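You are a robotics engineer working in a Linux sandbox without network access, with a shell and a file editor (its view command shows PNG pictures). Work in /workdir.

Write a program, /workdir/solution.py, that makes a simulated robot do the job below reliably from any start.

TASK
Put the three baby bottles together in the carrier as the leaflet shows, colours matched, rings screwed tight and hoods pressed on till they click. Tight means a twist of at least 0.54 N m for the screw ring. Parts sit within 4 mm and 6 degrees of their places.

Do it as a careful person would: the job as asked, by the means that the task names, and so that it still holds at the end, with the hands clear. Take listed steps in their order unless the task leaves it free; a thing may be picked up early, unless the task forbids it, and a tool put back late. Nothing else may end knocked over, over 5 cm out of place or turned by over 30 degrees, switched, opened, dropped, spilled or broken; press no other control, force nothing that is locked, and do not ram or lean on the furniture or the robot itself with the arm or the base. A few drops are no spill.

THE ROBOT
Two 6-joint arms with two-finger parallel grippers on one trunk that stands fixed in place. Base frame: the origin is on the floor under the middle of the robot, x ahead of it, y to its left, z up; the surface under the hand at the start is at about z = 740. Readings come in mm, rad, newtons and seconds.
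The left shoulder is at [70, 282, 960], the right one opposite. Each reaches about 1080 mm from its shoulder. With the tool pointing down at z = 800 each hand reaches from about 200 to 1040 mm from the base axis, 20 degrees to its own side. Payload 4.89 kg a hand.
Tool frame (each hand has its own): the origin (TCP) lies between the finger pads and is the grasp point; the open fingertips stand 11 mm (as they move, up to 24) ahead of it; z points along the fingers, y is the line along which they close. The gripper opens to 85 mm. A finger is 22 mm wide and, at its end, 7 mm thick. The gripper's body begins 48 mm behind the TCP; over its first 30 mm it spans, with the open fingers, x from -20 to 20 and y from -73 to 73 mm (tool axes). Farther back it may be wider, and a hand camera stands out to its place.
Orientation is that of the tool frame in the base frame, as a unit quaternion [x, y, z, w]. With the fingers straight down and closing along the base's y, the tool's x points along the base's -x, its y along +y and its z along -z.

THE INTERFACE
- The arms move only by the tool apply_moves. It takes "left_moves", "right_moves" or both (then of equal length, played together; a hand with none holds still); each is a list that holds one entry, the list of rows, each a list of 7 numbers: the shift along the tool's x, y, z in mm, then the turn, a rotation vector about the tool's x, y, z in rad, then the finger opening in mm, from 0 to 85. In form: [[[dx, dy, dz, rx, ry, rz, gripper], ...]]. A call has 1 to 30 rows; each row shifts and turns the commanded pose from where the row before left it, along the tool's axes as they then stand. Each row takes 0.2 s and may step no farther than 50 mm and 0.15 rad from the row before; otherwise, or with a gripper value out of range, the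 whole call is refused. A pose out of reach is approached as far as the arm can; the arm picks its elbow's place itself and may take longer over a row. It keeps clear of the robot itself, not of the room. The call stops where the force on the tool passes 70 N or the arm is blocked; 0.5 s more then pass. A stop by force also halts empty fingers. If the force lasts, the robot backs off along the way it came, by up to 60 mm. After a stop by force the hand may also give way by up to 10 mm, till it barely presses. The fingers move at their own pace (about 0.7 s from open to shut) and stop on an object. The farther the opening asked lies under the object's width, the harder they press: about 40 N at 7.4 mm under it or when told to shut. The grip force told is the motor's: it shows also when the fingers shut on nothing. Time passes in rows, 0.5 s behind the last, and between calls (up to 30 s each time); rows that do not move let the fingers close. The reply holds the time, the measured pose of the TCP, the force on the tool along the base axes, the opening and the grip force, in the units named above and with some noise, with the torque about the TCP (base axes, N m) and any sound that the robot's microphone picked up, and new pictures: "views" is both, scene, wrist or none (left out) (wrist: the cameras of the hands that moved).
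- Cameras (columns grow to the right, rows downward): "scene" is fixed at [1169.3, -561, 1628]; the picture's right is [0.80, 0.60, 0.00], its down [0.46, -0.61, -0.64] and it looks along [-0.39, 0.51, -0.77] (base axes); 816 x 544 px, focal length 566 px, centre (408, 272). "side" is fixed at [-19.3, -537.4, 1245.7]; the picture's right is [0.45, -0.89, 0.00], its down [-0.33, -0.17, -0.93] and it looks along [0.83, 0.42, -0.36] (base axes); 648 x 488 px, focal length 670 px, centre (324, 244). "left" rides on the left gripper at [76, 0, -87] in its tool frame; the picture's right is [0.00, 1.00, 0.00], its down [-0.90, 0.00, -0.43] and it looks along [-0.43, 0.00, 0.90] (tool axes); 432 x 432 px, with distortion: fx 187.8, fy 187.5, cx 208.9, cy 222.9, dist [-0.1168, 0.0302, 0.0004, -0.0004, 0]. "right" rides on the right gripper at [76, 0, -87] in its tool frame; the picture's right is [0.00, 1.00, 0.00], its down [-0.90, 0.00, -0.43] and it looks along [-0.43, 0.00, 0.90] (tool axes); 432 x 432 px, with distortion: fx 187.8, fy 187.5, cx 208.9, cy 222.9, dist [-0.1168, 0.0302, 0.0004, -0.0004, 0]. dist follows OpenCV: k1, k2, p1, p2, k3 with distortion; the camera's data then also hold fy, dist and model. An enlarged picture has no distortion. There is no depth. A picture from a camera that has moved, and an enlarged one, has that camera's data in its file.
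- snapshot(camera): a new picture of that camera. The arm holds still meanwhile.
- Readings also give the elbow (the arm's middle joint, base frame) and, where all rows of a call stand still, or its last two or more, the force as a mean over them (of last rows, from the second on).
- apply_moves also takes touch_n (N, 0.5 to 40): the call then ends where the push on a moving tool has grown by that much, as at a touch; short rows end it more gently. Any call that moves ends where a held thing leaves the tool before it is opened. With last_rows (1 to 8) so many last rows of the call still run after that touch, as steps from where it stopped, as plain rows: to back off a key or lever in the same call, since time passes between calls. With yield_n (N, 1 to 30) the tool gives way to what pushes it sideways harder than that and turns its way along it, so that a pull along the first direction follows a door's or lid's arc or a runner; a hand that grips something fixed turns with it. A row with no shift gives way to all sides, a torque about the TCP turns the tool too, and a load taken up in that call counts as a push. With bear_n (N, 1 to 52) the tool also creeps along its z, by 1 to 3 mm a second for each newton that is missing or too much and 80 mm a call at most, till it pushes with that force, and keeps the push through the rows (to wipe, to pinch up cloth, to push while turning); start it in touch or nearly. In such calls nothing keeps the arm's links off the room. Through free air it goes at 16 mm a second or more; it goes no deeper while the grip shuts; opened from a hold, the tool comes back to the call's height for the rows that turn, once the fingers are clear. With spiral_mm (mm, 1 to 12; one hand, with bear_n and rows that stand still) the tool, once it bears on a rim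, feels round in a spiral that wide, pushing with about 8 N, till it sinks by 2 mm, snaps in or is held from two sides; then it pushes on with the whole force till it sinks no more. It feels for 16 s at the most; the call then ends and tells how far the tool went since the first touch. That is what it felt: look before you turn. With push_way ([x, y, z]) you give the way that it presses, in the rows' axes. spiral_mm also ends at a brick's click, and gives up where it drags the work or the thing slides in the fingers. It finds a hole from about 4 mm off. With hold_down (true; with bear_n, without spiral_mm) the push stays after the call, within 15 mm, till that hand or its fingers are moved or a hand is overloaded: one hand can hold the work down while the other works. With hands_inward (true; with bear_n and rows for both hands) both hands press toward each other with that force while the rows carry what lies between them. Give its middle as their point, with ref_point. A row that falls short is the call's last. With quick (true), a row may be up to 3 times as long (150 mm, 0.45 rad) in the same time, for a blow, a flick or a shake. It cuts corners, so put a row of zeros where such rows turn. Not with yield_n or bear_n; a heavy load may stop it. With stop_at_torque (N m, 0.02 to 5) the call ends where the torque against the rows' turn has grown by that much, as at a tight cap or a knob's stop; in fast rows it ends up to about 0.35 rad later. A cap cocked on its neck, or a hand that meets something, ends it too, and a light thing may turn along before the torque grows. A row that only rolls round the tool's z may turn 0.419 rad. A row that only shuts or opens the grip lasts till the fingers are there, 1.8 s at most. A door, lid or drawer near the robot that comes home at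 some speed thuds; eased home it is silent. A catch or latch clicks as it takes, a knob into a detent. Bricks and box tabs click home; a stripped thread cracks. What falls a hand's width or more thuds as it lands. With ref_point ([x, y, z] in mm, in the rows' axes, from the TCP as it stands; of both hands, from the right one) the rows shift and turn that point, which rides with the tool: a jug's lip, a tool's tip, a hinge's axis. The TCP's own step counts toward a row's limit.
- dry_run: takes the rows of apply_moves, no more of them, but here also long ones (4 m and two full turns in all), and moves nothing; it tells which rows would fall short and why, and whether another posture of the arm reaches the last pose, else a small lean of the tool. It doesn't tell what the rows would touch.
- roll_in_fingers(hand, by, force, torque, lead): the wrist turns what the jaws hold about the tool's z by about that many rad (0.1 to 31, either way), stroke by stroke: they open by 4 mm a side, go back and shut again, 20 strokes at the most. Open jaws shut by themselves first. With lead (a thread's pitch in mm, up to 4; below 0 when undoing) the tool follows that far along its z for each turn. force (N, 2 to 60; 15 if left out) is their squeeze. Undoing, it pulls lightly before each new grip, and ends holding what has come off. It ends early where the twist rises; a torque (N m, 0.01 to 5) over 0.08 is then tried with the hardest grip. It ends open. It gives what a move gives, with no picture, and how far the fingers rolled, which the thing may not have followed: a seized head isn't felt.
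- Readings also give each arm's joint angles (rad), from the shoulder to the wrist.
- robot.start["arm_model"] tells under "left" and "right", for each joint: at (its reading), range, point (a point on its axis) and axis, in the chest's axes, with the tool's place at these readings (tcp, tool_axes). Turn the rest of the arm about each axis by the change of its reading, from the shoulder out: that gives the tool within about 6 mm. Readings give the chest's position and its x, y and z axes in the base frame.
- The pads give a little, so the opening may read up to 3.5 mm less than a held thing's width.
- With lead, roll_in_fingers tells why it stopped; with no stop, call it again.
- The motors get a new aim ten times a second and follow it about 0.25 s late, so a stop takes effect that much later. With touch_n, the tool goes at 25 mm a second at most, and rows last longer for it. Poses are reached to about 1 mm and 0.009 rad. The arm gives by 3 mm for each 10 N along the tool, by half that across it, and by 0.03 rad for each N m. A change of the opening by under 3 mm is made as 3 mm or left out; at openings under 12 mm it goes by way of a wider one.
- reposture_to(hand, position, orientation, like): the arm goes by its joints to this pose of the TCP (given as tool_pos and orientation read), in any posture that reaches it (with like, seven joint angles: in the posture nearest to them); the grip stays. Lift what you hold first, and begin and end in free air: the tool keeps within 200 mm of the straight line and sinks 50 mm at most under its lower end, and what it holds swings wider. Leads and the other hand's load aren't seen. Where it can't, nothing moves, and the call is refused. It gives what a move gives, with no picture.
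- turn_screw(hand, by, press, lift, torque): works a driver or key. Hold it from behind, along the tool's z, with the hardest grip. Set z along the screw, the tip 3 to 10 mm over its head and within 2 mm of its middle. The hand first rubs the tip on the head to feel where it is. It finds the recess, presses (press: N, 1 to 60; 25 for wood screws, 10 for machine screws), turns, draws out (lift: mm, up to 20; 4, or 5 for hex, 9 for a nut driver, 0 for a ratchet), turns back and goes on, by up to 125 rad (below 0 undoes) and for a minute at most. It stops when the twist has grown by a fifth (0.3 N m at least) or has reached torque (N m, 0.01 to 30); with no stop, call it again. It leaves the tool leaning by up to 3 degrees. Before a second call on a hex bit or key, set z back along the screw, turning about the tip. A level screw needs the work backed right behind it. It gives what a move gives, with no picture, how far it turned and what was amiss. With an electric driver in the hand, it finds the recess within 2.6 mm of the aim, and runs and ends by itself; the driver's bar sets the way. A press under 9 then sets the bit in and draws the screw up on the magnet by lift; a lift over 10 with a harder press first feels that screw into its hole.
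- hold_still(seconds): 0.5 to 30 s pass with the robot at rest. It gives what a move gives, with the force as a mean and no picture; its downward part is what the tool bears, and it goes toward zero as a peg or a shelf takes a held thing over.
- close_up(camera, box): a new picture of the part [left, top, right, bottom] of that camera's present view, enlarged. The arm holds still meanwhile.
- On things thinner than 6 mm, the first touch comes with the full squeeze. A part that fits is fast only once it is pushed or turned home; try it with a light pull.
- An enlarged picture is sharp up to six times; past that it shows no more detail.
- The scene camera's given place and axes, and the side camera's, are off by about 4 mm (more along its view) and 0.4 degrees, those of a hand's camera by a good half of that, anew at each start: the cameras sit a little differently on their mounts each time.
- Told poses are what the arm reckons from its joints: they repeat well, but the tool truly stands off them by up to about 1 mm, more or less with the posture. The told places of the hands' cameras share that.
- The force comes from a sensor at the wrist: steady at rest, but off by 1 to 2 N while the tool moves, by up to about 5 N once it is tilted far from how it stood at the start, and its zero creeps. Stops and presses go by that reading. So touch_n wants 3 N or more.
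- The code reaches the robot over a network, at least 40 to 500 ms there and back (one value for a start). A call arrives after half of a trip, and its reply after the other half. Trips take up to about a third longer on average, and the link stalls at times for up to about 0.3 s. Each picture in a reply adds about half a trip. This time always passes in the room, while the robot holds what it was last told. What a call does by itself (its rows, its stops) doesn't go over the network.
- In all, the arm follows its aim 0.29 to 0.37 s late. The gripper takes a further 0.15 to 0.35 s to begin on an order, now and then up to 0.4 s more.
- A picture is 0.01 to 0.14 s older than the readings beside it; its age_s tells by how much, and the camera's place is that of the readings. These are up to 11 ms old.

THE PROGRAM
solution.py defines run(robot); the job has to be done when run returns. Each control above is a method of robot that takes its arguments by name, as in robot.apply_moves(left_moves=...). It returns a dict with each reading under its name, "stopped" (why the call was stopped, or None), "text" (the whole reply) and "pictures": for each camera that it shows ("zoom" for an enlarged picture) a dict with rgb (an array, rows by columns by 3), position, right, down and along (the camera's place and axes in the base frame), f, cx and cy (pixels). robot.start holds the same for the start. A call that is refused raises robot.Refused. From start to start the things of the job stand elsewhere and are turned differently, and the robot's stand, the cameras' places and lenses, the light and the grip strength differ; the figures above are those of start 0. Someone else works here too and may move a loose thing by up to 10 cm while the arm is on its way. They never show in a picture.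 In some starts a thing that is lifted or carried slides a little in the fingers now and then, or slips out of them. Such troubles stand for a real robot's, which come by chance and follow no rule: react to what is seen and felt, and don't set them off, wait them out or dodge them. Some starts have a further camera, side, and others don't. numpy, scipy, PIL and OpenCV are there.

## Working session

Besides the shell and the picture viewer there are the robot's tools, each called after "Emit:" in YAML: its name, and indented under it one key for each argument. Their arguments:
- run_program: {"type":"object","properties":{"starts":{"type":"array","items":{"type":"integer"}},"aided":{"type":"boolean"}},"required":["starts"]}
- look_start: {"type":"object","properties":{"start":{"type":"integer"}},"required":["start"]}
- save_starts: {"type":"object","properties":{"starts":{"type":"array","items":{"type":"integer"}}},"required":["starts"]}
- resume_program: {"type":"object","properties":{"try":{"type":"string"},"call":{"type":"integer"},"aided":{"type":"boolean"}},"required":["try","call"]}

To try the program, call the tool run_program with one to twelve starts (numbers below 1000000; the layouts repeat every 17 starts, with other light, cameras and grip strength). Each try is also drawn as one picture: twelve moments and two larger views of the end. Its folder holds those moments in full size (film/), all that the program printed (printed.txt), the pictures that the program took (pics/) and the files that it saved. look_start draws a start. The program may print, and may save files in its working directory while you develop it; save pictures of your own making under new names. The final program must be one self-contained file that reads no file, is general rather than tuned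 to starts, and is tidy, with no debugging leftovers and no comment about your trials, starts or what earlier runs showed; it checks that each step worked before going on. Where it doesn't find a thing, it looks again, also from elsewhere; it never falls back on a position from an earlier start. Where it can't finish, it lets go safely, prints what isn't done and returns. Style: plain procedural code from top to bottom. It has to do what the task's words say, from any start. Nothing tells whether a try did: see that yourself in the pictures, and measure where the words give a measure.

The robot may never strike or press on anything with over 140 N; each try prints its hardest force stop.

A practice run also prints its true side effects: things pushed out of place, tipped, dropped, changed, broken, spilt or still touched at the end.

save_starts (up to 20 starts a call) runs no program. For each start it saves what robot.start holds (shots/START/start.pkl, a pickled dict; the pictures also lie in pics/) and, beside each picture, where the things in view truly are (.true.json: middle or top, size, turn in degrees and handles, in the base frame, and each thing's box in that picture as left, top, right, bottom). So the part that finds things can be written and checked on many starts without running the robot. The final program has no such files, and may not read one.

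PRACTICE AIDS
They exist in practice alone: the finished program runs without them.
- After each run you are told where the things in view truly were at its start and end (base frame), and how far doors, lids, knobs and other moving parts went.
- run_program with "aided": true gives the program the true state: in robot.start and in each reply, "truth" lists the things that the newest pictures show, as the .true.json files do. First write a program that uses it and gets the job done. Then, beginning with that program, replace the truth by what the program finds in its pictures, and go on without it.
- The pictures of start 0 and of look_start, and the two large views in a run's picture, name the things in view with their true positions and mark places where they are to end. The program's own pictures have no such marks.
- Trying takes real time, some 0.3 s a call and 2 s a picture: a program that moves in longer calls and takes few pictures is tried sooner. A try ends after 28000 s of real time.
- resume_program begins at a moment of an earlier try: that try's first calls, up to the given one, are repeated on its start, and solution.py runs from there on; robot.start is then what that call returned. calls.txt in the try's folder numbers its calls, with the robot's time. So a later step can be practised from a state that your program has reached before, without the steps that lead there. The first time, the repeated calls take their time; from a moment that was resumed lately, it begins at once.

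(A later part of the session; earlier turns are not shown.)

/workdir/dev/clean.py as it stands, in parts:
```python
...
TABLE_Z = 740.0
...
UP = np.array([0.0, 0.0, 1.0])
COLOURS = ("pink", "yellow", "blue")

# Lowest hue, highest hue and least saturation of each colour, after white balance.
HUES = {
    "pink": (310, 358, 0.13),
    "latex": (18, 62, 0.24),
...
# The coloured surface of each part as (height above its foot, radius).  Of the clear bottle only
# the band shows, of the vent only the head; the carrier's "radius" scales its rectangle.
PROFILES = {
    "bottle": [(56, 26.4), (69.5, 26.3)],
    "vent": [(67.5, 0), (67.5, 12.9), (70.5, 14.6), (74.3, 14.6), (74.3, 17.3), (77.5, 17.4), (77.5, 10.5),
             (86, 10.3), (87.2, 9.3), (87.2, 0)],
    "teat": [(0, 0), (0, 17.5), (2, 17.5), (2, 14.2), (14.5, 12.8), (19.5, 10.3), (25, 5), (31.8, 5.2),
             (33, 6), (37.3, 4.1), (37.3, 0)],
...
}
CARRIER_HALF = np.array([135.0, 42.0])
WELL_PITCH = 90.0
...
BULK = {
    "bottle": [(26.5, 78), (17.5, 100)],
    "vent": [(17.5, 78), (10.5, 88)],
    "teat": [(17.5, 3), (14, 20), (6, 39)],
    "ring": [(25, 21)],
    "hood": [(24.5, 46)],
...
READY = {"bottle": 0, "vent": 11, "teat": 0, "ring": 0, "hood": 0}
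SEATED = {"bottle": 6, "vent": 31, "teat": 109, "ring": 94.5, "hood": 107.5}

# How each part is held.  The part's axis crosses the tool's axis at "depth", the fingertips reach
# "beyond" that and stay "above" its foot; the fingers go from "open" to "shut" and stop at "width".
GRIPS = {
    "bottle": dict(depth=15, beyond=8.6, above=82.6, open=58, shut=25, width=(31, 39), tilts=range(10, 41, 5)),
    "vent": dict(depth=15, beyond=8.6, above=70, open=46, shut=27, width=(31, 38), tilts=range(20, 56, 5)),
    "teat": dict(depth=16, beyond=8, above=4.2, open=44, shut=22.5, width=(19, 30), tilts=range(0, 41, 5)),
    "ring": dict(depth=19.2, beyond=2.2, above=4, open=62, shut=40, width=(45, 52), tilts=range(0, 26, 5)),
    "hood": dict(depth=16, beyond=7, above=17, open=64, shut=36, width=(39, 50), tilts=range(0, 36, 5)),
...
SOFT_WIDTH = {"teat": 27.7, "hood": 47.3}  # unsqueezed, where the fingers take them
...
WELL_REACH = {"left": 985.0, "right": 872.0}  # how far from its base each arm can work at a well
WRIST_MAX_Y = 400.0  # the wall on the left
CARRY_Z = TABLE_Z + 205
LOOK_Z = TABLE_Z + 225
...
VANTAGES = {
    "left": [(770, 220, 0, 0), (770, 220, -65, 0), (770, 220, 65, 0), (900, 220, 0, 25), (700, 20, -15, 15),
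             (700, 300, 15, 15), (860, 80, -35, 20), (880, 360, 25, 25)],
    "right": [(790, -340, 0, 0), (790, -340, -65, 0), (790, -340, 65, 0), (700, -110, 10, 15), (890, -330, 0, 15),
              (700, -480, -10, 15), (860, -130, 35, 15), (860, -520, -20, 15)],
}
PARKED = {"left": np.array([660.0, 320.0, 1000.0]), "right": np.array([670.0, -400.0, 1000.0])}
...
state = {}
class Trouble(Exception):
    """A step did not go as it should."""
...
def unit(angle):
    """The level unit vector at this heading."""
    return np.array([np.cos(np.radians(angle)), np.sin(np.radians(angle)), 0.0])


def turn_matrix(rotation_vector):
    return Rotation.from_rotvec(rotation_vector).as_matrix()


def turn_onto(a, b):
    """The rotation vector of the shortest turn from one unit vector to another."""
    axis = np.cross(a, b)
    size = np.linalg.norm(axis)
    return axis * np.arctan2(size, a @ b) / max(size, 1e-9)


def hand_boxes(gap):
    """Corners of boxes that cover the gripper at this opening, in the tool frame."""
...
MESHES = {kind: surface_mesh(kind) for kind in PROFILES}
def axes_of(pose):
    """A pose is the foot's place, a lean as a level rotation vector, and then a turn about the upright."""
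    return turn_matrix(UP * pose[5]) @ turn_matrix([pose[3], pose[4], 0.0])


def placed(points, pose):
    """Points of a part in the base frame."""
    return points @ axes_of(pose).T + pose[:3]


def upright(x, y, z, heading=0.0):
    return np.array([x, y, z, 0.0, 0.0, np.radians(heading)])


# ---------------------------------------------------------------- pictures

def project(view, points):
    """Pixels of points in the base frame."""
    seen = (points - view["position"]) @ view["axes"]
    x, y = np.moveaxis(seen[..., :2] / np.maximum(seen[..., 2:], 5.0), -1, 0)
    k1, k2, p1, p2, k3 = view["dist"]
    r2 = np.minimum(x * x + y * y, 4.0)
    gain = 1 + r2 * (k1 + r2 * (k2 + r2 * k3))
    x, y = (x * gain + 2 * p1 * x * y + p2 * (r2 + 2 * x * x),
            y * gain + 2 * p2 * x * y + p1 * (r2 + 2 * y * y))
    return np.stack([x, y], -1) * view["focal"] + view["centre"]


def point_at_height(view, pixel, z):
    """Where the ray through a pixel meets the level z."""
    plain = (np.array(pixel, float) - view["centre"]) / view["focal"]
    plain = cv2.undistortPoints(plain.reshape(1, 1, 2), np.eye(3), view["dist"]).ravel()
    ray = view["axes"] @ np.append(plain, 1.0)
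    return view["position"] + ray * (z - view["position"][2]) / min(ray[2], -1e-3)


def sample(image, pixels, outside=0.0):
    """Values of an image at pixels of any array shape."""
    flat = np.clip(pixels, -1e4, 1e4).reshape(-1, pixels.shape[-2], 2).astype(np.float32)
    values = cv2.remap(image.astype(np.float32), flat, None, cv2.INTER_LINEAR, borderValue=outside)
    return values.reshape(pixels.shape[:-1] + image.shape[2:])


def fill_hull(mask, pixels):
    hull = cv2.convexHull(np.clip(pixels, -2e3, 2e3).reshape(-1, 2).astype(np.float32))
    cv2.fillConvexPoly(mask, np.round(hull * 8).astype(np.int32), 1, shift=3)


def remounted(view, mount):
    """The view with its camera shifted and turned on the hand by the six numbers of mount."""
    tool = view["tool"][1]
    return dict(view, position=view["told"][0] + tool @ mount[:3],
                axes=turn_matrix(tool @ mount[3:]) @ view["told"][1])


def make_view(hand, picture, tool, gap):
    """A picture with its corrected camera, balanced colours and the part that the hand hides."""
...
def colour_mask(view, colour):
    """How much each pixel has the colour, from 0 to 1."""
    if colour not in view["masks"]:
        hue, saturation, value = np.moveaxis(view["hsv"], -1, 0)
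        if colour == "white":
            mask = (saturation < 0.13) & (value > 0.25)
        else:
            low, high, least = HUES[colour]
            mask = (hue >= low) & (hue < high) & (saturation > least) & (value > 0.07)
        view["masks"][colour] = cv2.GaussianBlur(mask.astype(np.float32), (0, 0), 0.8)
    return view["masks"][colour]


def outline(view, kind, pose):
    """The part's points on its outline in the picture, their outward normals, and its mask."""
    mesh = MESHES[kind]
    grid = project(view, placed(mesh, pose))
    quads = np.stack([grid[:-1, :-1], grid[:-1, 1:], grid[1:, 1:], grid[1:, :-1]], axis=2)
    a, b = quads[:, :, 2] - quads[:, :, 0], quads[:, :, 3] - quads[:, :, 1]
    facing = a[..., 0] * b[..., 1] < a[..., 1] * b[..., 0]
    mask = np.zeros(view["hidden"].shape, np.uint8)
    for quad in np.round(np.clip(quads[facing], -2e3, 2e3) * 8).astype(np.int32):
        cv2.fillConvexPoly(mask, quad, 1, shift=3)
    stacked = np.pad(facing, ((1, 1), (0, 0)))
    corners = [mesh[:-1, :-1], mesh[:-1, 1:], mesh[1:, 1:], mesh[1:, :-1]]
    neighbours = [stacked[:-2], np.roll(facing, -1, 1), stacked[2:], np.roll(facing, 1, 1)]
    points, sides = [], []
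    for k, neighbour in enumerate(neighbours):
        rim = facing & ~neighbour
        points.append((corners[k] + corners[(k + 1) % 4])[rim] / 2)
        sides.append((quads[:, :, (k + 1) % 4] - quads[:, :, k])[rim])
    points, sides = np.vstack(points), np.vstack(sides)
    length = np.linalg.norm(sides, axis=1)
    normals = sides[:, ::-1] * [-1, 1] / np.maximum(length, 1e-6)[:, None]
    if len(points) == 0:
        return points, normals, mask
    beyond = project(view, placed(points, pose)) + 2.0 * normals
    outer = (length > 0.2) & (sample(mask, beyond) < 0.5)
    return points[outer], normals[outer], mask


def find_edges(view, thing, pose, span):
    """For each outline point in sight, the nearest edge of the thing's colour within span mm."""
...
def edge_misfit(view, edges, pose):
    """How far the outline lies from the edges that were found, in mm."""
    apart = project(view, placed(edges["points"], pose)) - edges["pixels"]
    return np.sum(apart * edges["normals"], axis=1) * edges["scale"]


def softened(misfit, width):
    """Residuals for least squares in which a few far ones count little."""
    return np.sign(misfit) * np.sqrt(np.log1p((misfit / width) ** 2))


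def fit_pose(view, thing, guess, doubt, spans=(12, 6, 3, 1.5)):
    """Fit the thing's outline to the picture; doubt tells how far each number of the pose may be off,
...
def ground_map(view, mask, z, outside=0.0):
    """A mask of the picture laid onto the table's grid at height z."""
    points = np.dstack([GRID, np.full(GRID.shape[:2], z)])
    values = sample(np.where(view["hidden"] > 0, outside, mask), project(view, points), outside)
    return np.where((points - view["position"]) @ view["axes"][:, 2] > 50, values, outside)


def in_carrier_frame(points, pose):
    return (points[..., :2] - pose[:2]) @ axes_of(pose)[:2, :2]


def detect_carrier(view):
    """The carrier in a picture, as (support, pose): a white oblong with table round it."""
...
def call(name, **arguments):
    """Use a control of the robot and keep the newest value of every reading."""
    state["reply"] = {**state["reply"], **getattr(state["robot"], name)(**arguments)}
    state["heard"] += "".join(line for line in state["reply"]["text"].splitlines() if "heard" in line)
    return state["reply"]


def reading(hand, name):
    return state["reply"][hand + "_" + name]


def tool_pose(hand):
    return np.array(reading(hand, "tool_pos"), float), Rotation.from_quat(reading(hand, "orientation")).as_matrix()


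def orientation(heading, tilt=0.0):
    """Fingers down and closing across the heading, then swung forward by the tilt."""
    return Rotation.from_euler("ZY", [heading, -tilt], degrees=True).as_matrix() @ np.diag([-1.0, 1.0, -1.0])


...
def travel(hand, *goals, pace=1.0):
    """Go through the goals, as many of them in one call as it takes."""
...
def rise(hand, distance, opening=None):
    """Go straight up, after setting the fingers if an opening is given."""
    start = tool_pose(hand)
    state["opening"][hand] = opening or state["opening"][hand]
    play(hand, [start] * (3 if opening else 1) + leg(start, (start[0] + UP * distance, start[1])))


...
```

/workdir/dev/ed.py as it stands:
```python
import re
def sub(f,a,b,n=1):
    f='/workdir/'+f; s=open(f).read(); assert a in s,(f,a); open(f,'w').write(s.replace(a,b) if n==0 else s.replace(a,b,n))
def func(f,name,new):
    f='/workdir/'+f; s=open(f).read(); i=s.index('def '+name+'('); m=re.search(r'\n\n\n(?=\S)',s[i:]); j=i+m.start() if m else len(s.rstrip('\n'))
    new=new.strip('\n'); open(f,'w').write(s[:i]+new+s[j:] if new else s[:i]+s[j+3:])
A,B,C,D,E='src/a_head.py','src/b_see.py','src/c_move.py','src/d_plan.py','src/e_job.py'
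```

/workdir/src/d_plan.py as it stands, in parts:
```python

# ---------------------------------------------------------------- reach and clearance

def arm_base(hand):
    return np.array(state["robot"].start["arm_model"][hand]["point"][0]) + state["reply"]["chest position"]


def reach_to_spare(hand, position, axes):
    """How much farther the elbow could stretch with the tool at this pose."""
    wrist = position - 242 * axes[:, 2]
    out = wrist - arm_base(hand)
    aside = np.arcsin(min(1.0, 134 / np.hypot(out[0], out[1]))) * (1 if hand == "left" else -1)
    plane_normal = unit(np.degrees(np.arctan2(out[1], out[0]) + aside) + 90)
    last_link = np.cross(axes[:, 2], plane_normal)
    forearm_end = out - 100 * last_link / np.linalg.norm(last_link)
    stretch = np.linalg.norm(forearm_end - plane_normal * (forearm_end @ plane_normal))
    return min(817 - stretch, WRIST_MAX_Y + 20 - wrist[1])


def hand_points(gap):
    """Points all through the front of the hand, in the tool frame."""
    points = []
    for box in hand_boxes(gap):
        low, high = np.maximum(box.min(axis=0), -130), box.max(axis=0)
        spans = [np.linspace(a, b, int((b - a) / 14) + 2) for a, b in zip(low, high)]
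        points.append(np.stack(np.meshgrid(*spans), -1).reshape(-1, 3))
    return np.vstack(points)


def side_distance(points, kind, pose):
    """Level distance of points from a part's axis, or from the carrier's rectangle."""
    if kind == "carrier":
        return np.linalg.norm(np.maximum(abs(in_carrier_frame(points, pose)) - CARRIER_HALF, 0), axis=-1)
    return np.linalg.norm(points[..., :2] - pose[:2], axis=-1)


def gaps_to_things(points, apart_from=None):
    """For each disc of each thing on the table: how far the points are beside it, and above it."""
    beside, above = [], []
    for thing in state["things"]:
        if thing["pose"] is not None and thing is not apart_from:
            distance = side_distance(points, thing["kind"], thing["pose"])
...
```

View /workdir/dev/a.png

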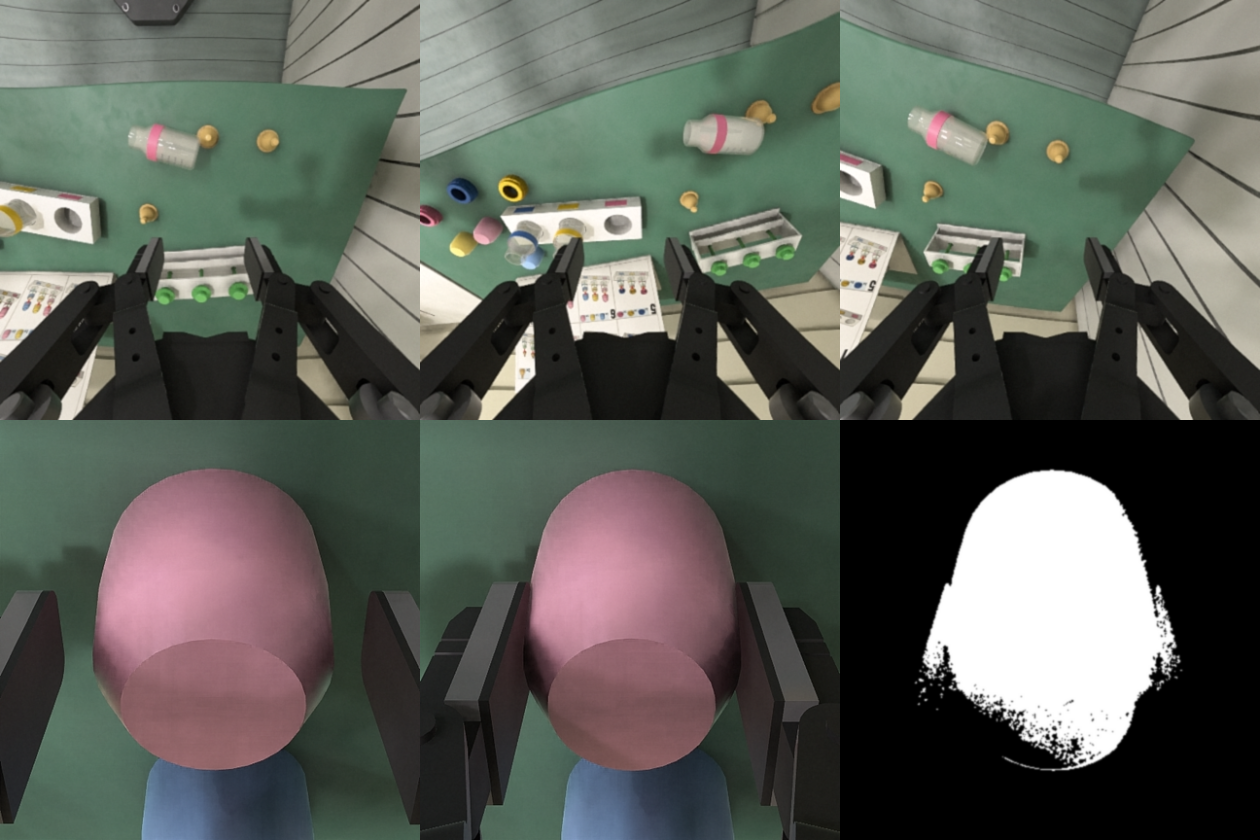

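```bash
cd /workdir && cp -r src dev/src_v1 && cat > /tmp/p4.py <<'EOF'
import sys; sys.path.insert(0,'/workdir/dev')
from ed import *
sub(A,'"pink": (310, 358, 0.13)','"pink": (310, 374, 0.13)')
sub(A,'"hood": 107.5}','"hood": 109}')
sub(A,'"ring": dict(depth=19.2, beyond=2.2,','"ring": dict(depth=13.4, beyond=8,')
sub(A,'''COLOURS = ("pink", "yellow", "blue")
''','''COLOURS = ("pink", "yellow", "blue")
HANDLER = {"bottle": "left", "vent": "left", "teat": "left", "ring": "right", "hood": "right"}
OTHER = {"left": "right", "right": "left"}
''')
sub(A,'''the band shows, of the vent only the head; the carrier's "radius" scales its rectangle.''','''the band shows, of an upright vent only the head; the carrier's "radius" scales its rectangle.''')
sub(A,'''CARRIER_HALF =''','''PROFILES["lying vent"] = [(0, 0), (0, 4), (67.5, 4)] + PROFILES["vent"][1:]
CARRIER_HALF =''')
sub(A,'''
# How each part is held.''','''
# How far from upright each part comes to rest when it has fallen.
LEANS = {"bottle": [90], "vent": [80], "teat": [110], "ring": [90, 115, 180], "hood": [93, 180]}

# How each part is held.''')
sub(A,'''WRIST_MAX_Y = 400.0  # the wall on the left
''','''WRIST_MAX_Y = 420.0  # the wall on the left
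NO_WAY = 1000.0  # the cost of a grip that has no room or is out of reach
''')
sub(B,'''def upright(x, y, z, heading=0.0):
    return np.array([x, y, z, 0.0, 0.0, np.radians(heading)])
''','''def upright(x, y, z, heading=0.0):
    return np.array([x, y, z, 0.0, 0.0, np.radians(heading)])


def lean_of(pose):
    return np.degrees(np.arccos(np.clip(axes_of(pose)[2, 2], -1, 1)))


def has_fallen(pose):
    return lean_of(pose) > 25


def shape_of(kind, pose):
    return "lying vent" if kind == "vent" and has_fallen(pose) else kind


def middle_of(kind, pose):
    """The middle of a part's coloured surface."""
    profile = PROFILES[shape_of(kind, pose)]
    return placed(UP * (profile[0][0] + profile[-1][0]) / 2, pose)


def resting(kind, spot, lean=0.0, heading=0.0):
    """The pose of a part that rests with its middle over a spot and leans toward a heading."""
    angle = np.radians(lean)
    lowest = min(z * np.cos(angle) - r * np.sin(angle) for z, r in PROFILES[kind] + [(0, 4)])
    pose = np.array([0.0, 0.0, spot[2] - lowest, 0.0, angle, np.radians(heading)])
    pose[:2] = spot[:2] - middle_of(kind, pose)[:2]
    return pose


def doubt_for(kind, pose, shift):
    """How far each number of a pose may be off: a part that stands on the table can only have shifted."""
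    if lean_of(pose) < 0.1 and pose[2] == TABLE_Z + READY[kind]:
        return shift, shift, 0, 0, 0, 0
    return shift, shift, 3, 0.07, 0.07, shift / 60
''')
sub(B,"mask = (hue >= low) & (hue < high) &","mask = ((hue - low) % 360 < high - low) &")
sub(B,"    mesh = MESHES[kind]\n","    mesh = MESHES[shape_of(kind, pose)]\n")
func(B,'detect','''
def patches(view, colour, height, least):
    """The middle pixels of the nearby patches of a colour, of at least this many mm2 if they are at this height."""
    mask = (colour_mask(view, colour) > 0.5) & (view["hidden"] == 0)
    _, _, stats, centres = cv2.connectedComponentsWithStats(mask.astype(np.uint8))
    found = []
    for area, centre in zip(stats[1:, cv2.CC_STAT_AREA], centres[1:]):
        sight = point_at_height(view, centre, height) - view["position"]
        size = area * (sight @ view["axes"][:, 2] / view["focal"][0]) ** 2
        if least < size < 9000 and np.linalg.norm(sight) < 400:
            found.append(centre)
    return found


def fit_patch(view, thing, pixel, floor, lean=0.0, heading=0.0):
    """Fit the thing, resting on a floor with this lean, to the patch at a pixel.  Returns pose and support."""
    kind = thing["kind"]
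    pose = resting(kind, UP * floor, lean, heading)
    middle, axis = middle_of(kind, pose), axes_of(pose)[:, 2]
    spot = point_at_height(view, pixel, middle[2])
    if kind == "bottle":
        inward = np.cross(np.cross(axis, spot - view["position"]), axis)
        inward *= 19 / np.linalg.norm(inward)
        spot = point_at_height(view, pixel, middle[2] - inward[2]) + inward
    pose[:2] += (spot - middle)[:2]
    return fit_pose(view, thing, pose, doubt_for(kind, pose, 25), (18, 12, 6, 3, 1.5) if lean else (12, 6, 3, 1.5))


def body_missing(view, kind, pose):
    """The share of bare table where a bottle's clear body would be; it tells the foot's end from the neck's."""
    body = placed(np.linspace(5, 22, 6)[:, None] * UP, pose)
    return sample(colour_mask(view, "table"), project(view, body)).mean() if kind == "bottle" else 0.0
''')
open('/workdir/'+D,'w').write('''

# ---------------------------------------------------------------- reach and clearance

def arm_base(hand):
    return np.array(state["robot"].start["arm_model"][hand]["point"][0]) + state["reply"]["chest position"]


def outward(hand, position):
    """The heading from the arm's base to a place."""
    out = position[:3] - arm_base(hand)
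    return np.degrees(np.arctan2(out[1], out[0]))


def posture(hand, position, axes):
    """With the tool at this pose: how much reach is left, how far the wrist is rolled, and where its joints are."""
    base, wrist = arm_base(hand), position - 242 * axes[:, 2]
    aside = np.degrees(np.arcsin(min(1.0, 134 / np.linalg.norm((wrist - base)[:2]))))
    normal = unit(outward(hand, wrist) + (aside if hand == "left" else -aside) + 90)
    link = np.cross(axes[:, 2], normal)
    knee = wrist - 100 * link / np.linalg.norm(link)
    forearm_end = knee - normal * ((knee - base) @ normal)
    spare = min(817 - np.linalg.norm(forearm_end - base), WRIST_MAX_Y - wrist[1])
    return spare, np.degrees(np.arctan2(-link @ axes[:, 1], -link @ axes[:, 0])), np.array([wrist, knee, forearm_end])


def hand_points(gap):
    """Points all through the hand, in the tool frame."""
    points = []
    for box in hand_boxes(gap):
        spans = [np.linspace(a, b, int((b - a) / (14 if b - a < 75 else 26)) + 2)
                 for a, b in zip(box.min(axis=0), box.max(axis=0))]
        points.append(np.stack(np.meshgrid(*spans), -1).reshape(-1, 3))
    return np.vstack(points)


def arm_points(hand, points, position, axes):
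    """The hand's points and the undersides of the wrist's joints, with the tool at this pose."""
    underside = np.array([45 * unit(angle) - 45 * UP for angle in range(0, 360, 45)] + [-60 * UP])
    joints = posture(hand, position, axes)[2]
    return np.vstack([points @ axes.T + position, (joints[:, None] + underside).reshape(-1, 3)])


def side_distance(points, kind, pose):
    """Level distance of points from a part's foot, or from the carrier's rectangle."""
    if kind == "carrier":
        return np.linalg.norm(np.maximum(abs(in_carrier_frame(points, pose)) - CARRIER_HALF, 0), axis=-1)
    return np.linalg.norm(points[..., :2] - pose[:2], axis=-1)


def columns(kind, pose):
    """Upright cylinders (place, radius, top) that cover a thing."""
    if lean_of(pose) < 8:
        return [(pose, radius, pose[2] + top) for radius, top in BULK[kind]]
    lean, found = np.radians(lean_of(pose)), []
    for height in np.linspace(10, BULK[kind][-1][1] - 10, 4):
        radius, place = next(r for r, top in BULK[kind] if top > height - 8), placed(UP * height, pose)
        found.append((place, radius + 2, place[2] + radius * np.sin(lean) + 10 * abs(np.cos(lean))))
    return found


def obstacles(apart_from=None):
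    return [(thing["kind"], *column) for thing in state["things"]
            if thing["pose"] is not None and thing is not apart_from
            for column in columns(thing["kind"], thing["pose"])]


def gaps_to(found, points):
    """For each obstacle: how far the points are beside it, and how far above it."""
    beside = [side_distance(points, kind, place) - radius for kind, place, radius, _ in found]
    above = [points[..., 2] - top for _, _, _, top in found]
    return np.reshape(beside, (-1, *points.shape[:-1])), np.reshape(above, (-1, *points.shape[:-1]))


def clearances(found, points):
    """How far the points stay from each obstacle, and from the table."""
    return np.append(np.maximum(*gaps_to(found, points)).min(axis=1), points[:, 2].min() - TABLE_Z)


def grip_pose(grip, pose, heading, tilt):
    """The tool's pose when it holds a part that has this pose; heading and tilt count in the part's frame."""
    axes, angle = axes_of(pose) @ orientation(heading, tilt), np.radians(tilt)
    point = placed(UP * (grip["above"] + grip["beyond"] * np.cos(angle) + 11 * abs(np.sin(angle))), pose)
    fingertips = point[2] - abs(axes[2]) @ [11, grip["open"] / 2 + 8, grip["beyond"]]
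    return point - grip["depth"] * axes[:, 2] + UP * np.clip(TABLE_Z + 3.5 - fingertips, 0, 6), axes


def best_heading(hand, grip, pose, tilt, thing, headings=None):
    """(cost, heading) of the roomiest way to hold a thing when it has this pose."""
    if headings is None:
        headings = np.arange(-180, 180, 6) if has_fallen(pose) else outward(hand, pose) + np.arange(-90, 91, 6)
    points, found, options = hand_points(grip["open"]), obstacles(thing), [(2 * NO_WAY, 0.0)]
    for heading in headings:
        position, axes = grip_pose(grip, pose, heading, tilt)
        slant = np.degrees(np.arccos(np.clip(-axes[2, 2], -1, 1)))
        if slant > 66 or abs(axes[2, 1]) > 0.45:
            continue
        spare, roll, _ = posture(hand, np.append(position[:2], max(position[2], CARRY_Z)), axes)
        clear = clearances(found, arm_points(hand, points, position, axes))
        cost = 0.3 * np.sum(np.maximum(0, 14 - clear) ** 2) + 0.03 * max(0, 40 - spare) ** 2
        cost += 0.1 * abs(roll) + 0.3 * slant + 60 * abs(axes[2, 1])
        cost += 60 * sum(np.trace(axes.T @ failed) > 2.8 for failed in thing["failed"])
        options.append((min(cost, NO_WAY / 4) + NO_WAY * (spare < 6 or abs(roll) > 160 or clear.min() < 1.5), heading))
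    return min(options)


def plan_grip(hand, thing, goal):
    """(cost, heading, tilt) for taking a thing so that it can be set down in the goal's pose."""
    grip, options = GRIPS[thing["kind"]], []
    if has_fallen(goal):
        tilts = (135, -135) if lean_of(thing["pose"]) > 140 else (90, -90)
    else:
        tilts = range(30, 56, 5) if has_fallen(thing["pose"]) else grip["tilts"]
    for tilt in tilts:
        cost, heading = best_heading(hand, grip, thing["pose"], tilt, thing)
        options.append((cost + best_heading(hand, grip, goal, tilt, thing)[0], heading, tilt))
    return min(options)


def held_pose(hand):
    """The pose of what the hand holds."""
    (position, axes), (foot, axis) = tool_pose(hand), state["held"][hand]["in_hand"]
    return np.append(position + axes @ foot, turn_onto(UP, axes @ axis))


def note_in_hand(hand, thing, pose):
    position, axes = tool_pose(hand)
    thing["in_hand"] = axes.T @ (pose[:3] - position), axes.T @ axes_of(pose)[:, 2]
    thing["pose"], state["held"][hand] = None, thing


def safe_height(hand, position, axes):
    """How high the tool must be for the hand and its load to pass over everything on the way to a pose."""
    origin, first = tool_pose(hand)
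    points, thing = hand_points(state["opening"][hand]), state["held"][hand]
    if thing:
        radius, length = BULK[thing["kind"]][0][0], BULK[thing["kind"]][-1][1]
        hull = np.array([radius * unit(angle) + UP * z for angle in range(0, 360, 45) for z in (0, length / 2, length)])
        points = np.vstack([points, (placed(hull, held_pose(hand)) - origin) @ first])
    turn, found, height = Rotation.from_matrix(first.T @ axes).as_rotvec(), obstacles(), 0.0
    for share in np.linspace(0, 1, int(np.linalg.norm(position - origin) / 20 + np.linalg.norm(turn) * 6) + 2):
        spot = np.append(origin[:2] + share * (position - origin)[:2], TABLE_Z)
        cloud = arm_points(hand, points, spot, first @ turn_matrix(share * turn))
        beside, above = gaps_to(found, cloud)
        height = max(height, TABLE_Z + 11 - np.min(above[beside < 18], initial=cloud[:, 2].min() - TABLE_Z - 9))
    return height


def move_over(hand, position, axes):
    """Go to a pose by a way that leads over everything and does not roll the wrist past its stop."""
    origin, first = tool_pose(hand)
    rolls = posture(hand, origin, first)[1], posture(hand, position, axes)[1]
    if abs(rolls[1] - rolls[0]) > 165:
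        halfway = np.append((origin + position)[:2] / 2, max(origin[2], position[2], CARRY_Z))
        move_over(hand, halfway, orientation(outward(hand, halfway) + np.mean(rolls)))
        origin, first = tool_pose(hand)
    height = safe_height(hand, position, axes)
    goals = [(np.append(origin[:2], height), first)] if height > origin[2] + 2 else []
    goals += [(np.append(position[:2], height), axes)] if height > position[2] + 2 else []
    stopped = travel(hand, *goals, (position, axes), pace=0.8 if state["held"][hand] else 1.0)
    if stopped and state["held"][hand] and "left the tool" in stopped:
        lose_load(hand)
    if stopped:
        raise Trouble(f"the {hand} hand was stopped on its way")
    if np.linalg.norm(tool_pose(hand)[0] - position) > 6:
        raise Trouble(f"the {hand} hand fell short of its goal")


def park(hand):
    if np.linalg.norm(tool_pose(hand)[0] - PARKED[hand]) > 10:
        move_over(hand, PARKED[hand], orientation(0))


# ---------------------------------------------------------------- finding things

def things(kind, colour=None):
    return [thing for thing in state["things"] if thing["kind"] == kind and colour in (None, thing["colour"])]


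def name_of(thing):
    return f"{thing['colour']} {thing['kind']}"


def loose_parts():
    """The parts that are neither built in nor held."""
    return [thing for thing in state["things"] if thing["kind"] in HANDLER and not thing["seat"]
            and all(thing is not load for load in state["held"].values())]


def lose(thing, near):
    """Note that a part has to be looked for, and that it may be any way up."""
    thing["pose"], thing["lost_at"] = None, near[:3].copy()


def lose_load(hand):
    thing = state["held"][hand]
    lose(thing, held_pose(hand))
    state["held"][hand] = None
    rise(hand, 10, GRIPS[thing["kind"]]["open"])
    raise Trouble(f"the {name_of(thing)} slipped out of the fingers")


def wide_view(hand):
    picture = call("snapshot", camera=hand)["pictures"][hand]
    state["wide"][hand] = make_view(hand, picture, tool_pose(hand), reading(hand, "finger_gap"))
    return state["wide"][hand]


def close_view(hand, kind, pose):
    """An enlarged picture of the place where a part has this pose."""
    wide, tool = state["wide"][hand], tool_pose(hand)
    carried = tool[1] @ wide["tool"][1].T
    now = dict(wide, position=tool[0] + carried @ (wide["position"] - wide["tool"][0]), axes=carried @ wide["axes"])
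    radius = 58.0 if shape_of(kind, pose) == "lying vent" else 42.0
    pixels = project(now, middle_of(kind, pose) + radius * np.vstack([now["axes"].T, -now["axes"].T]))
    size = np.array(wide["hidden"].shape[::-1])
    centre, half = np.clip(pixels.mean(axis=0), 0, size), max(np.ptp(pixels, axis=0).max() / 2, 16)
    box = np.clip([centre - half, centre + half], 0, size).astype(int).ravel().tolist()
    picture = call("close_up", camera=hand, box=box)["pictures"]["zoom"]
    return make_view(hand, picture, tool, reading(hand, "finger_gap"))


def without(view, parts):
    """The view with the patches that these (kind, pose) parts cover left out of account."""
    hidden = view["hidden"].copy()
    for kind, pose in parts:
        if pose is not None and (middle_of(kind, pose) - view["position"]) @ view["axes"][:, 2] > 50:
            hidden |= cv2.dilate(outline(view, kind, pose)[2], np.ones((7, 7), np.uint8))
    return dict(view, hidden=hidden)


def look_alikes(thing):
    """(kind, pose) of the other parts that have this one's colour."""
    return [(other["kind"], other["pose"]) for other in state["things"]
            if other is not thing and other["colour"] == thing["colour"] and other["kind"] in HANDLER]


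def view_of(hand, thing, pose):
    """A close view of a thing, without other things that are in the hand or have its colour."""
    load = state["held"][hand]
    in_hand = [(load["kind"], held_pose(hand))] if load and load is not thing else []
    return without(close_view(hand, thing["kind"], pose), in_hand + look_alikes(thing))


def look_at(hand, thing, pose, doubt):
    """Fit a thing near a pose in a new close view.  Returns its pose and the support for it."""
    return fit_pose(view_of(hand, thing, pose), thing, pose, doubt)


def grip_view(hand, thing, pose):
    """A close view of the part between the fingers, in which a soft part's outline is squeezed as the part is."""
    view, across, kind = view_of(hand, thing, pose), tool_pose(hand)[1][:, 1], thing["kind"]
    squeeze = np.clip(1 - reading(hand, "finger_gap") / SOFT_WIDTH[kind], 0, 0.3) if kind in SOFT_WIDTH else 0.0
    return dict(view, axes=(np.eye(3) - squeeze * np.outer(across, across)) @ view["axes"])


def looks_hollow(view, kind, pose):
    """Whether the middle of the part's top is dark, as a ring's is and a hood's is not."""
    value = view["hsv"][..., 2]
    top = np.array([6 * unit(angle) + UP * PROFILES[kind][-1][0] for angle in range(0, 360, 40)])
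    bright = np.percentile(value[outline(view, kind, pose)[2] > 0], 80)
    return np.median(sample(value, project(view, placed(top, pose)))) < 0.58 * bright


def is_gone(view, thing):
    """Whether bare table shows where a part is thought to be."""
    sight = middle_of(thing["kind"], thing["pose"]) - view["position"]
    if sight @ view["axes"][:, 2] < 0.7 * np.linalg.norm(sight) or np.linalg.norm(sight) > 400:
        return False
    inside = outline(view, thing["kind"], thing["pose"])[2] > 0
    return np.sum(colour_mask(view, "table")[inside & (view["hidden"] == 0)]) > 0.6 * np.sum(inside) > 10


def note_standing(hand, view, group, recheck):
    """Note where like parts stand ready in a wide picture.  Returns the close views that it took of them."""
    kind, sightings = group[0]["kind"], []
    floor = TABLE_Z + READY[kind]

    def unlikeness(thing, pose):
        if thing["pose"] is None:
            return 30.0
        return min(np.linalg.norm(thing["pose"][:2] - pose[:2]), 31.0 if thing["colour"] in COLOURS else np.inf)

    for pixel in patches(view, group[0]["colour"], middle_of(kind, upright(0, 0, floor))[2], 100):
        pose, support = fit_patch(view, group[0], pixel, floor)
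        thing = min(group, key=lambda t: unlikeness(t, pose))
        if support < 0.45 or not (0 if recheck else 8) <= unlikeness(thing, pose) <= 31:
            continue
        close = close_view(hand, kind, pose)
        fitted, support = fit_pose(close, thing, pose, (15, 15, 2 * recheck, 0, 0, 0))
        if support > 0.75 and (kind not in ("ring", "hood") or looks_hollow(close, kind, fitted) == (kind == "ring")):
            thing["pose"] = upright(*fitted[:2], floor)
            sightings.append((thing, close, find_edges(close, thing, fitted, 1.5), fitted))
    return sightings


def ways_to_rest(view, kind, pixel):
    """The (floor, lean, heading) in which a lost part could make the patch at this pixel."""
    carrier = things("carrier")[0]["pose"]

    def over_carrier(height):
        spot = point_at_height(view, pixel, TABLE_Z + height)
        return carrier is not None and side_distance(spot, "carrier", carrier) < 15

    top = BULK["carrier"][0][1]
    fallen = [(lean, heading) for lean in LEANS[kind] for heading in range(0, 360, 30 if lean < 180 else 360)]
    ways = [(READY[kind], 0, 0)] + [(0, *way) for way in fallen]
    if over_carrier(top + 25):
        ways += [(top, 0, 0)] + [(top, *way) for way in fallen]
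    if over_carrier(SEATED[kind] + middle_of(kind, np.zeros(6))[2]):
        ways += [(SEATED[kind] + 3, 0, 0)]
    return [(TABLE_Z + floor, lean, heading) for floor, lean, heading in ways]


def note_lost(hand, view, thing):
    """Look for a lost part, any way up, among the patches of its colour that no other part accounts for."""
    kind, view, found = thing["kind"], without(view, look_alikes(thing)), []
    for pixel in patches(view, thing["colour"], TABLE_Z + 30, 250):
        fits = [fit_patch(view, thing, pixel, *way) for way in ways_to_rest(view, kind, pixel)]
        fits = [(pose, support) for pose, support in fits if body_missing(view, kind, pose) < 0.5]
        fits = fits[:1] + sorted(fits[1:], key=lambda fit: -fit[1])[:5]
        if not fits or max(support for _, support in fits) < 0.45:
            continue
        close = view_of(hand, thing, max(fits, key=lambda fit: fit[1])[0])
        for pose, _ in fits:
            doubt = doubt_for(kind, pose, 8)
            pose, support = fit_pose(close, thing, pose, doubt)
            found.append((support - 0.04 * (doubt[2] > 0), pose))
    support, pose = max(found, key=lambda fit: fit[0], default=(0.0, None))
    if support > 0.7:
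        thing["pose"], thing["lost_at"] = pose, None


def take_stock(hand, recheck=False):
    """Bring the places of the loose parts and of the bare table up to date, from a wide picture.

    Returns the close views that it took of standing parts; with recheck, also of known ones.
    """
    view, groups, odd = wide_view(hand), {}, [thing for thing in state["things"] if thing["seat"]]
    state["bare"] |= ground_map(view, colour_mask(view, "table"), TABLE_Z) > 0.5
    for thing in loose_parts():
        if thing["pose"] is not None and is_gone(view, thing):
            lose(thing, thing["pose"])
        if thing["pose"] is not None and doubt_for(thing["kind"], thing["pose"], 1)[2]:
            odd.append(thing)
        elif thing["lost_at"] is None:
            groups.setdefault(name_of(thing), []).append(thing)
    plain = without(view, [(thing["kind"], thing["pose"]) for thing in odd])
    sightings = [seen for group in groups.values() for seen in note_standing(hand, plain, group, recheck)]
    for thing in loose_parts():
        if thing["lost_at"] is not None:
            note_lost(hand, view, thing)
    return sightings


def calibrate(hand):
    """Work out how the camera sits on the hand, from the same parts seen at three headings."""
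    sightings = []
    for x, y, heading, tilt in VANTAGES[hand][:3]:
        move_over(hand, np.array([x, y, LOOK_Z - 20]), orientation(heading, tilt))
        sightings += take_stock(hand, recheck=True)
    sightings = [(thing, view, edges) for thing, view, edges, pose in sightings if edges and thing["kind"] != "vent"
                 and thing["pose"] is not None and np.linalg.norm(pose[:2] - thing["pose"][:2]) < 15]
    seen = list({id(thing): thing for thing, _, _ in sightings}.values())
    if len(sightings) < len(seen) + 3:
        raise Trouble(f"the {hand} camera sees too little to be calibrated")
    doubt = np.repeat([2.5, 0.004], 3)

    def poses(numbers):
        return {id(t): t["pose"] + upright(*shift, 0) for t, shift in zip(seen, numbers[6:].reshape(-1, 2))}

    def residuals(numbers):
        now = poses(numbers)
        misfit = [edge_misfit(remounted(view, numbers[:6] * doubt), edges, now[id(thing)])
                  for thing, view, edges in sightings]
        return np.append(softened(np.concatenate(misfit), 0.6), numbers[:6])

    best = least_squares(residuals, np.zeros(6 + 2 * len(seen)), method="lm").x
    state["mount"][hand], fitted = best[:6] * doubt, poses(best)
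    for thing in seen:
        thing["pose"] = fitted[id(thing)]


def look_around(hand, wanted):
    """Look from one vantage after another, the most promising first, while wanted() lists things."""
    vantages = list(VANTAGES[hand])
    while vantages and wanted():
        near = next((t["lost_at"] for t in wanted() if t["lost_at"] is not None), tool_pose(hand)[0])
        x, y, heading, tilt = vantage = min(vantages, key=lambda v: np.hypot(v[0] - near[0], v[1] - near[1]))
        vantages.remove(vantage)
        move_over(hand, np.array([x, y, LOOK_Z]), orientation(heading, tilt))
        take_stock(hand)


def account_for(thing):
    """Find this part, and all others that have gone astray, with the one camera and then with the other."""
    def wanted():
        return [t for t in loose_parts() if t["pose"] is None and (t is thing or not t["given_up"])]

    first = HANDLER[thing["kind"]]
    for hand in (first, OTHER[first]):
        if wanted():
            park(OTHER[hand])
            look_around(hand, wanted)
    for other in wanted():
        other["given_up"] = True
    if thing["pose"] is None:
        raise Trouble(f"the {name_of(thing)} cannot be found")


def note_carrier(pose):
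    """Give the carrier a new pose, and with it everything that stands in it."""
    carrier = things("carrier")[0]
    for thing in state["things"]:
        if thing["seat"]:
            thing["pose"][:2] = placed(np.append(in_carrier_frame(thing["pose"], carrier["pose"]), 0), pose)[:2]
    carrier["pose"] = pose


def read_tags(view, pose):
    """Note which well has which colour, if all three tags on the carrier's front can be read."""
    wells = {}
    for along in (-WELL_PITCH, 0.0, WELL_PITCH):
        patch = np.array([(along + dx, -CARRIER_HALF[1], 17 + dz) for dx in (-10, 0, 10) for dz in (-3, 0, 3)])
        for colour in COLOURS:
            if sample(colour_mask(view, colour), project(view, placed(patch, pose))).mean() > 0.5:
                wells[colour] = along
    if len(set(wells.values())) == 3:
        state["wells"] = wells


def find_carrier(hand):
    """Find the carrier and its tags, looking from its front."""
    side = 1 if hand == "left" else -1
    for x, y, heading in ((680, -70, 0), (650, 0, -20), (740, -140, -10), (780, -70, -30), (620, -70, 0)):
        move_over(hand, np.array([x, y, LOOK_Z]), orientation(heading * side, 15))
        support, pose = detect_carrier(wide_view(hand))
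        if support > 0.55:
            note_carrier(pose)
            if not state["wells"]:
                read_tags(state["wide"][hand], pose)
        if not state["held"][hand]:
            take_stock(hand)
        if support > 0.55 and state["wells"]:
            return
    raise Trouble("the carrier or its colour tags cannot be seen")


def refit_carrier(hand):
    """Measure the carrier from where the hand is; if it is not where it stood, look for it."""
    carrier = things("carrier")[0]
    pose, support = fit_pose(wide_view(hand), carrier, carrier["pose"], (15, 15, 0, 0, 0, 0.1), (12, 6, 3, 2))
    if support < 0.5:
        find_carrier(hand)
        raise Trouble("the carrier was not where it had stood")
    note_carrier(pose)


def refit_bottle(hand, colour):
    """Measure a bottle that stands in the carrier; if it is not where it stood, look for the carrier."""
    bottle = things("bottle", colour)[0]
    pose, support = look_at(hand, bottle, bottle["pose"], (15, 15, 0, 0, 0, 0))
    if support < 0.55:
        find_carrier(hand)
        raise Trouble(f"the {colour} bottle was not where it had stood")
    shift = pose[:2] - bottle["pose"][:2]
    for thing in state["things"]:
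        if thing["seat"] == colour:
            thing["pose"][:2] += shift
''')
sub(C,'''    state["reply"] = {**state["reply"], **getattr(state["robot"], name)(**arguments)}
''','''    try:
        reply = getattr(state["robot"], name)(**arguments)
    except state["robot"].Refused as refusal:
        raise Trouble(f"the robot refused {name}: {refusal}") from refusal
    state["reply"] = {**state["reply"], **reply}
''')
EOF
python3 /tmp/p4.py
```

```text
(no output)
```

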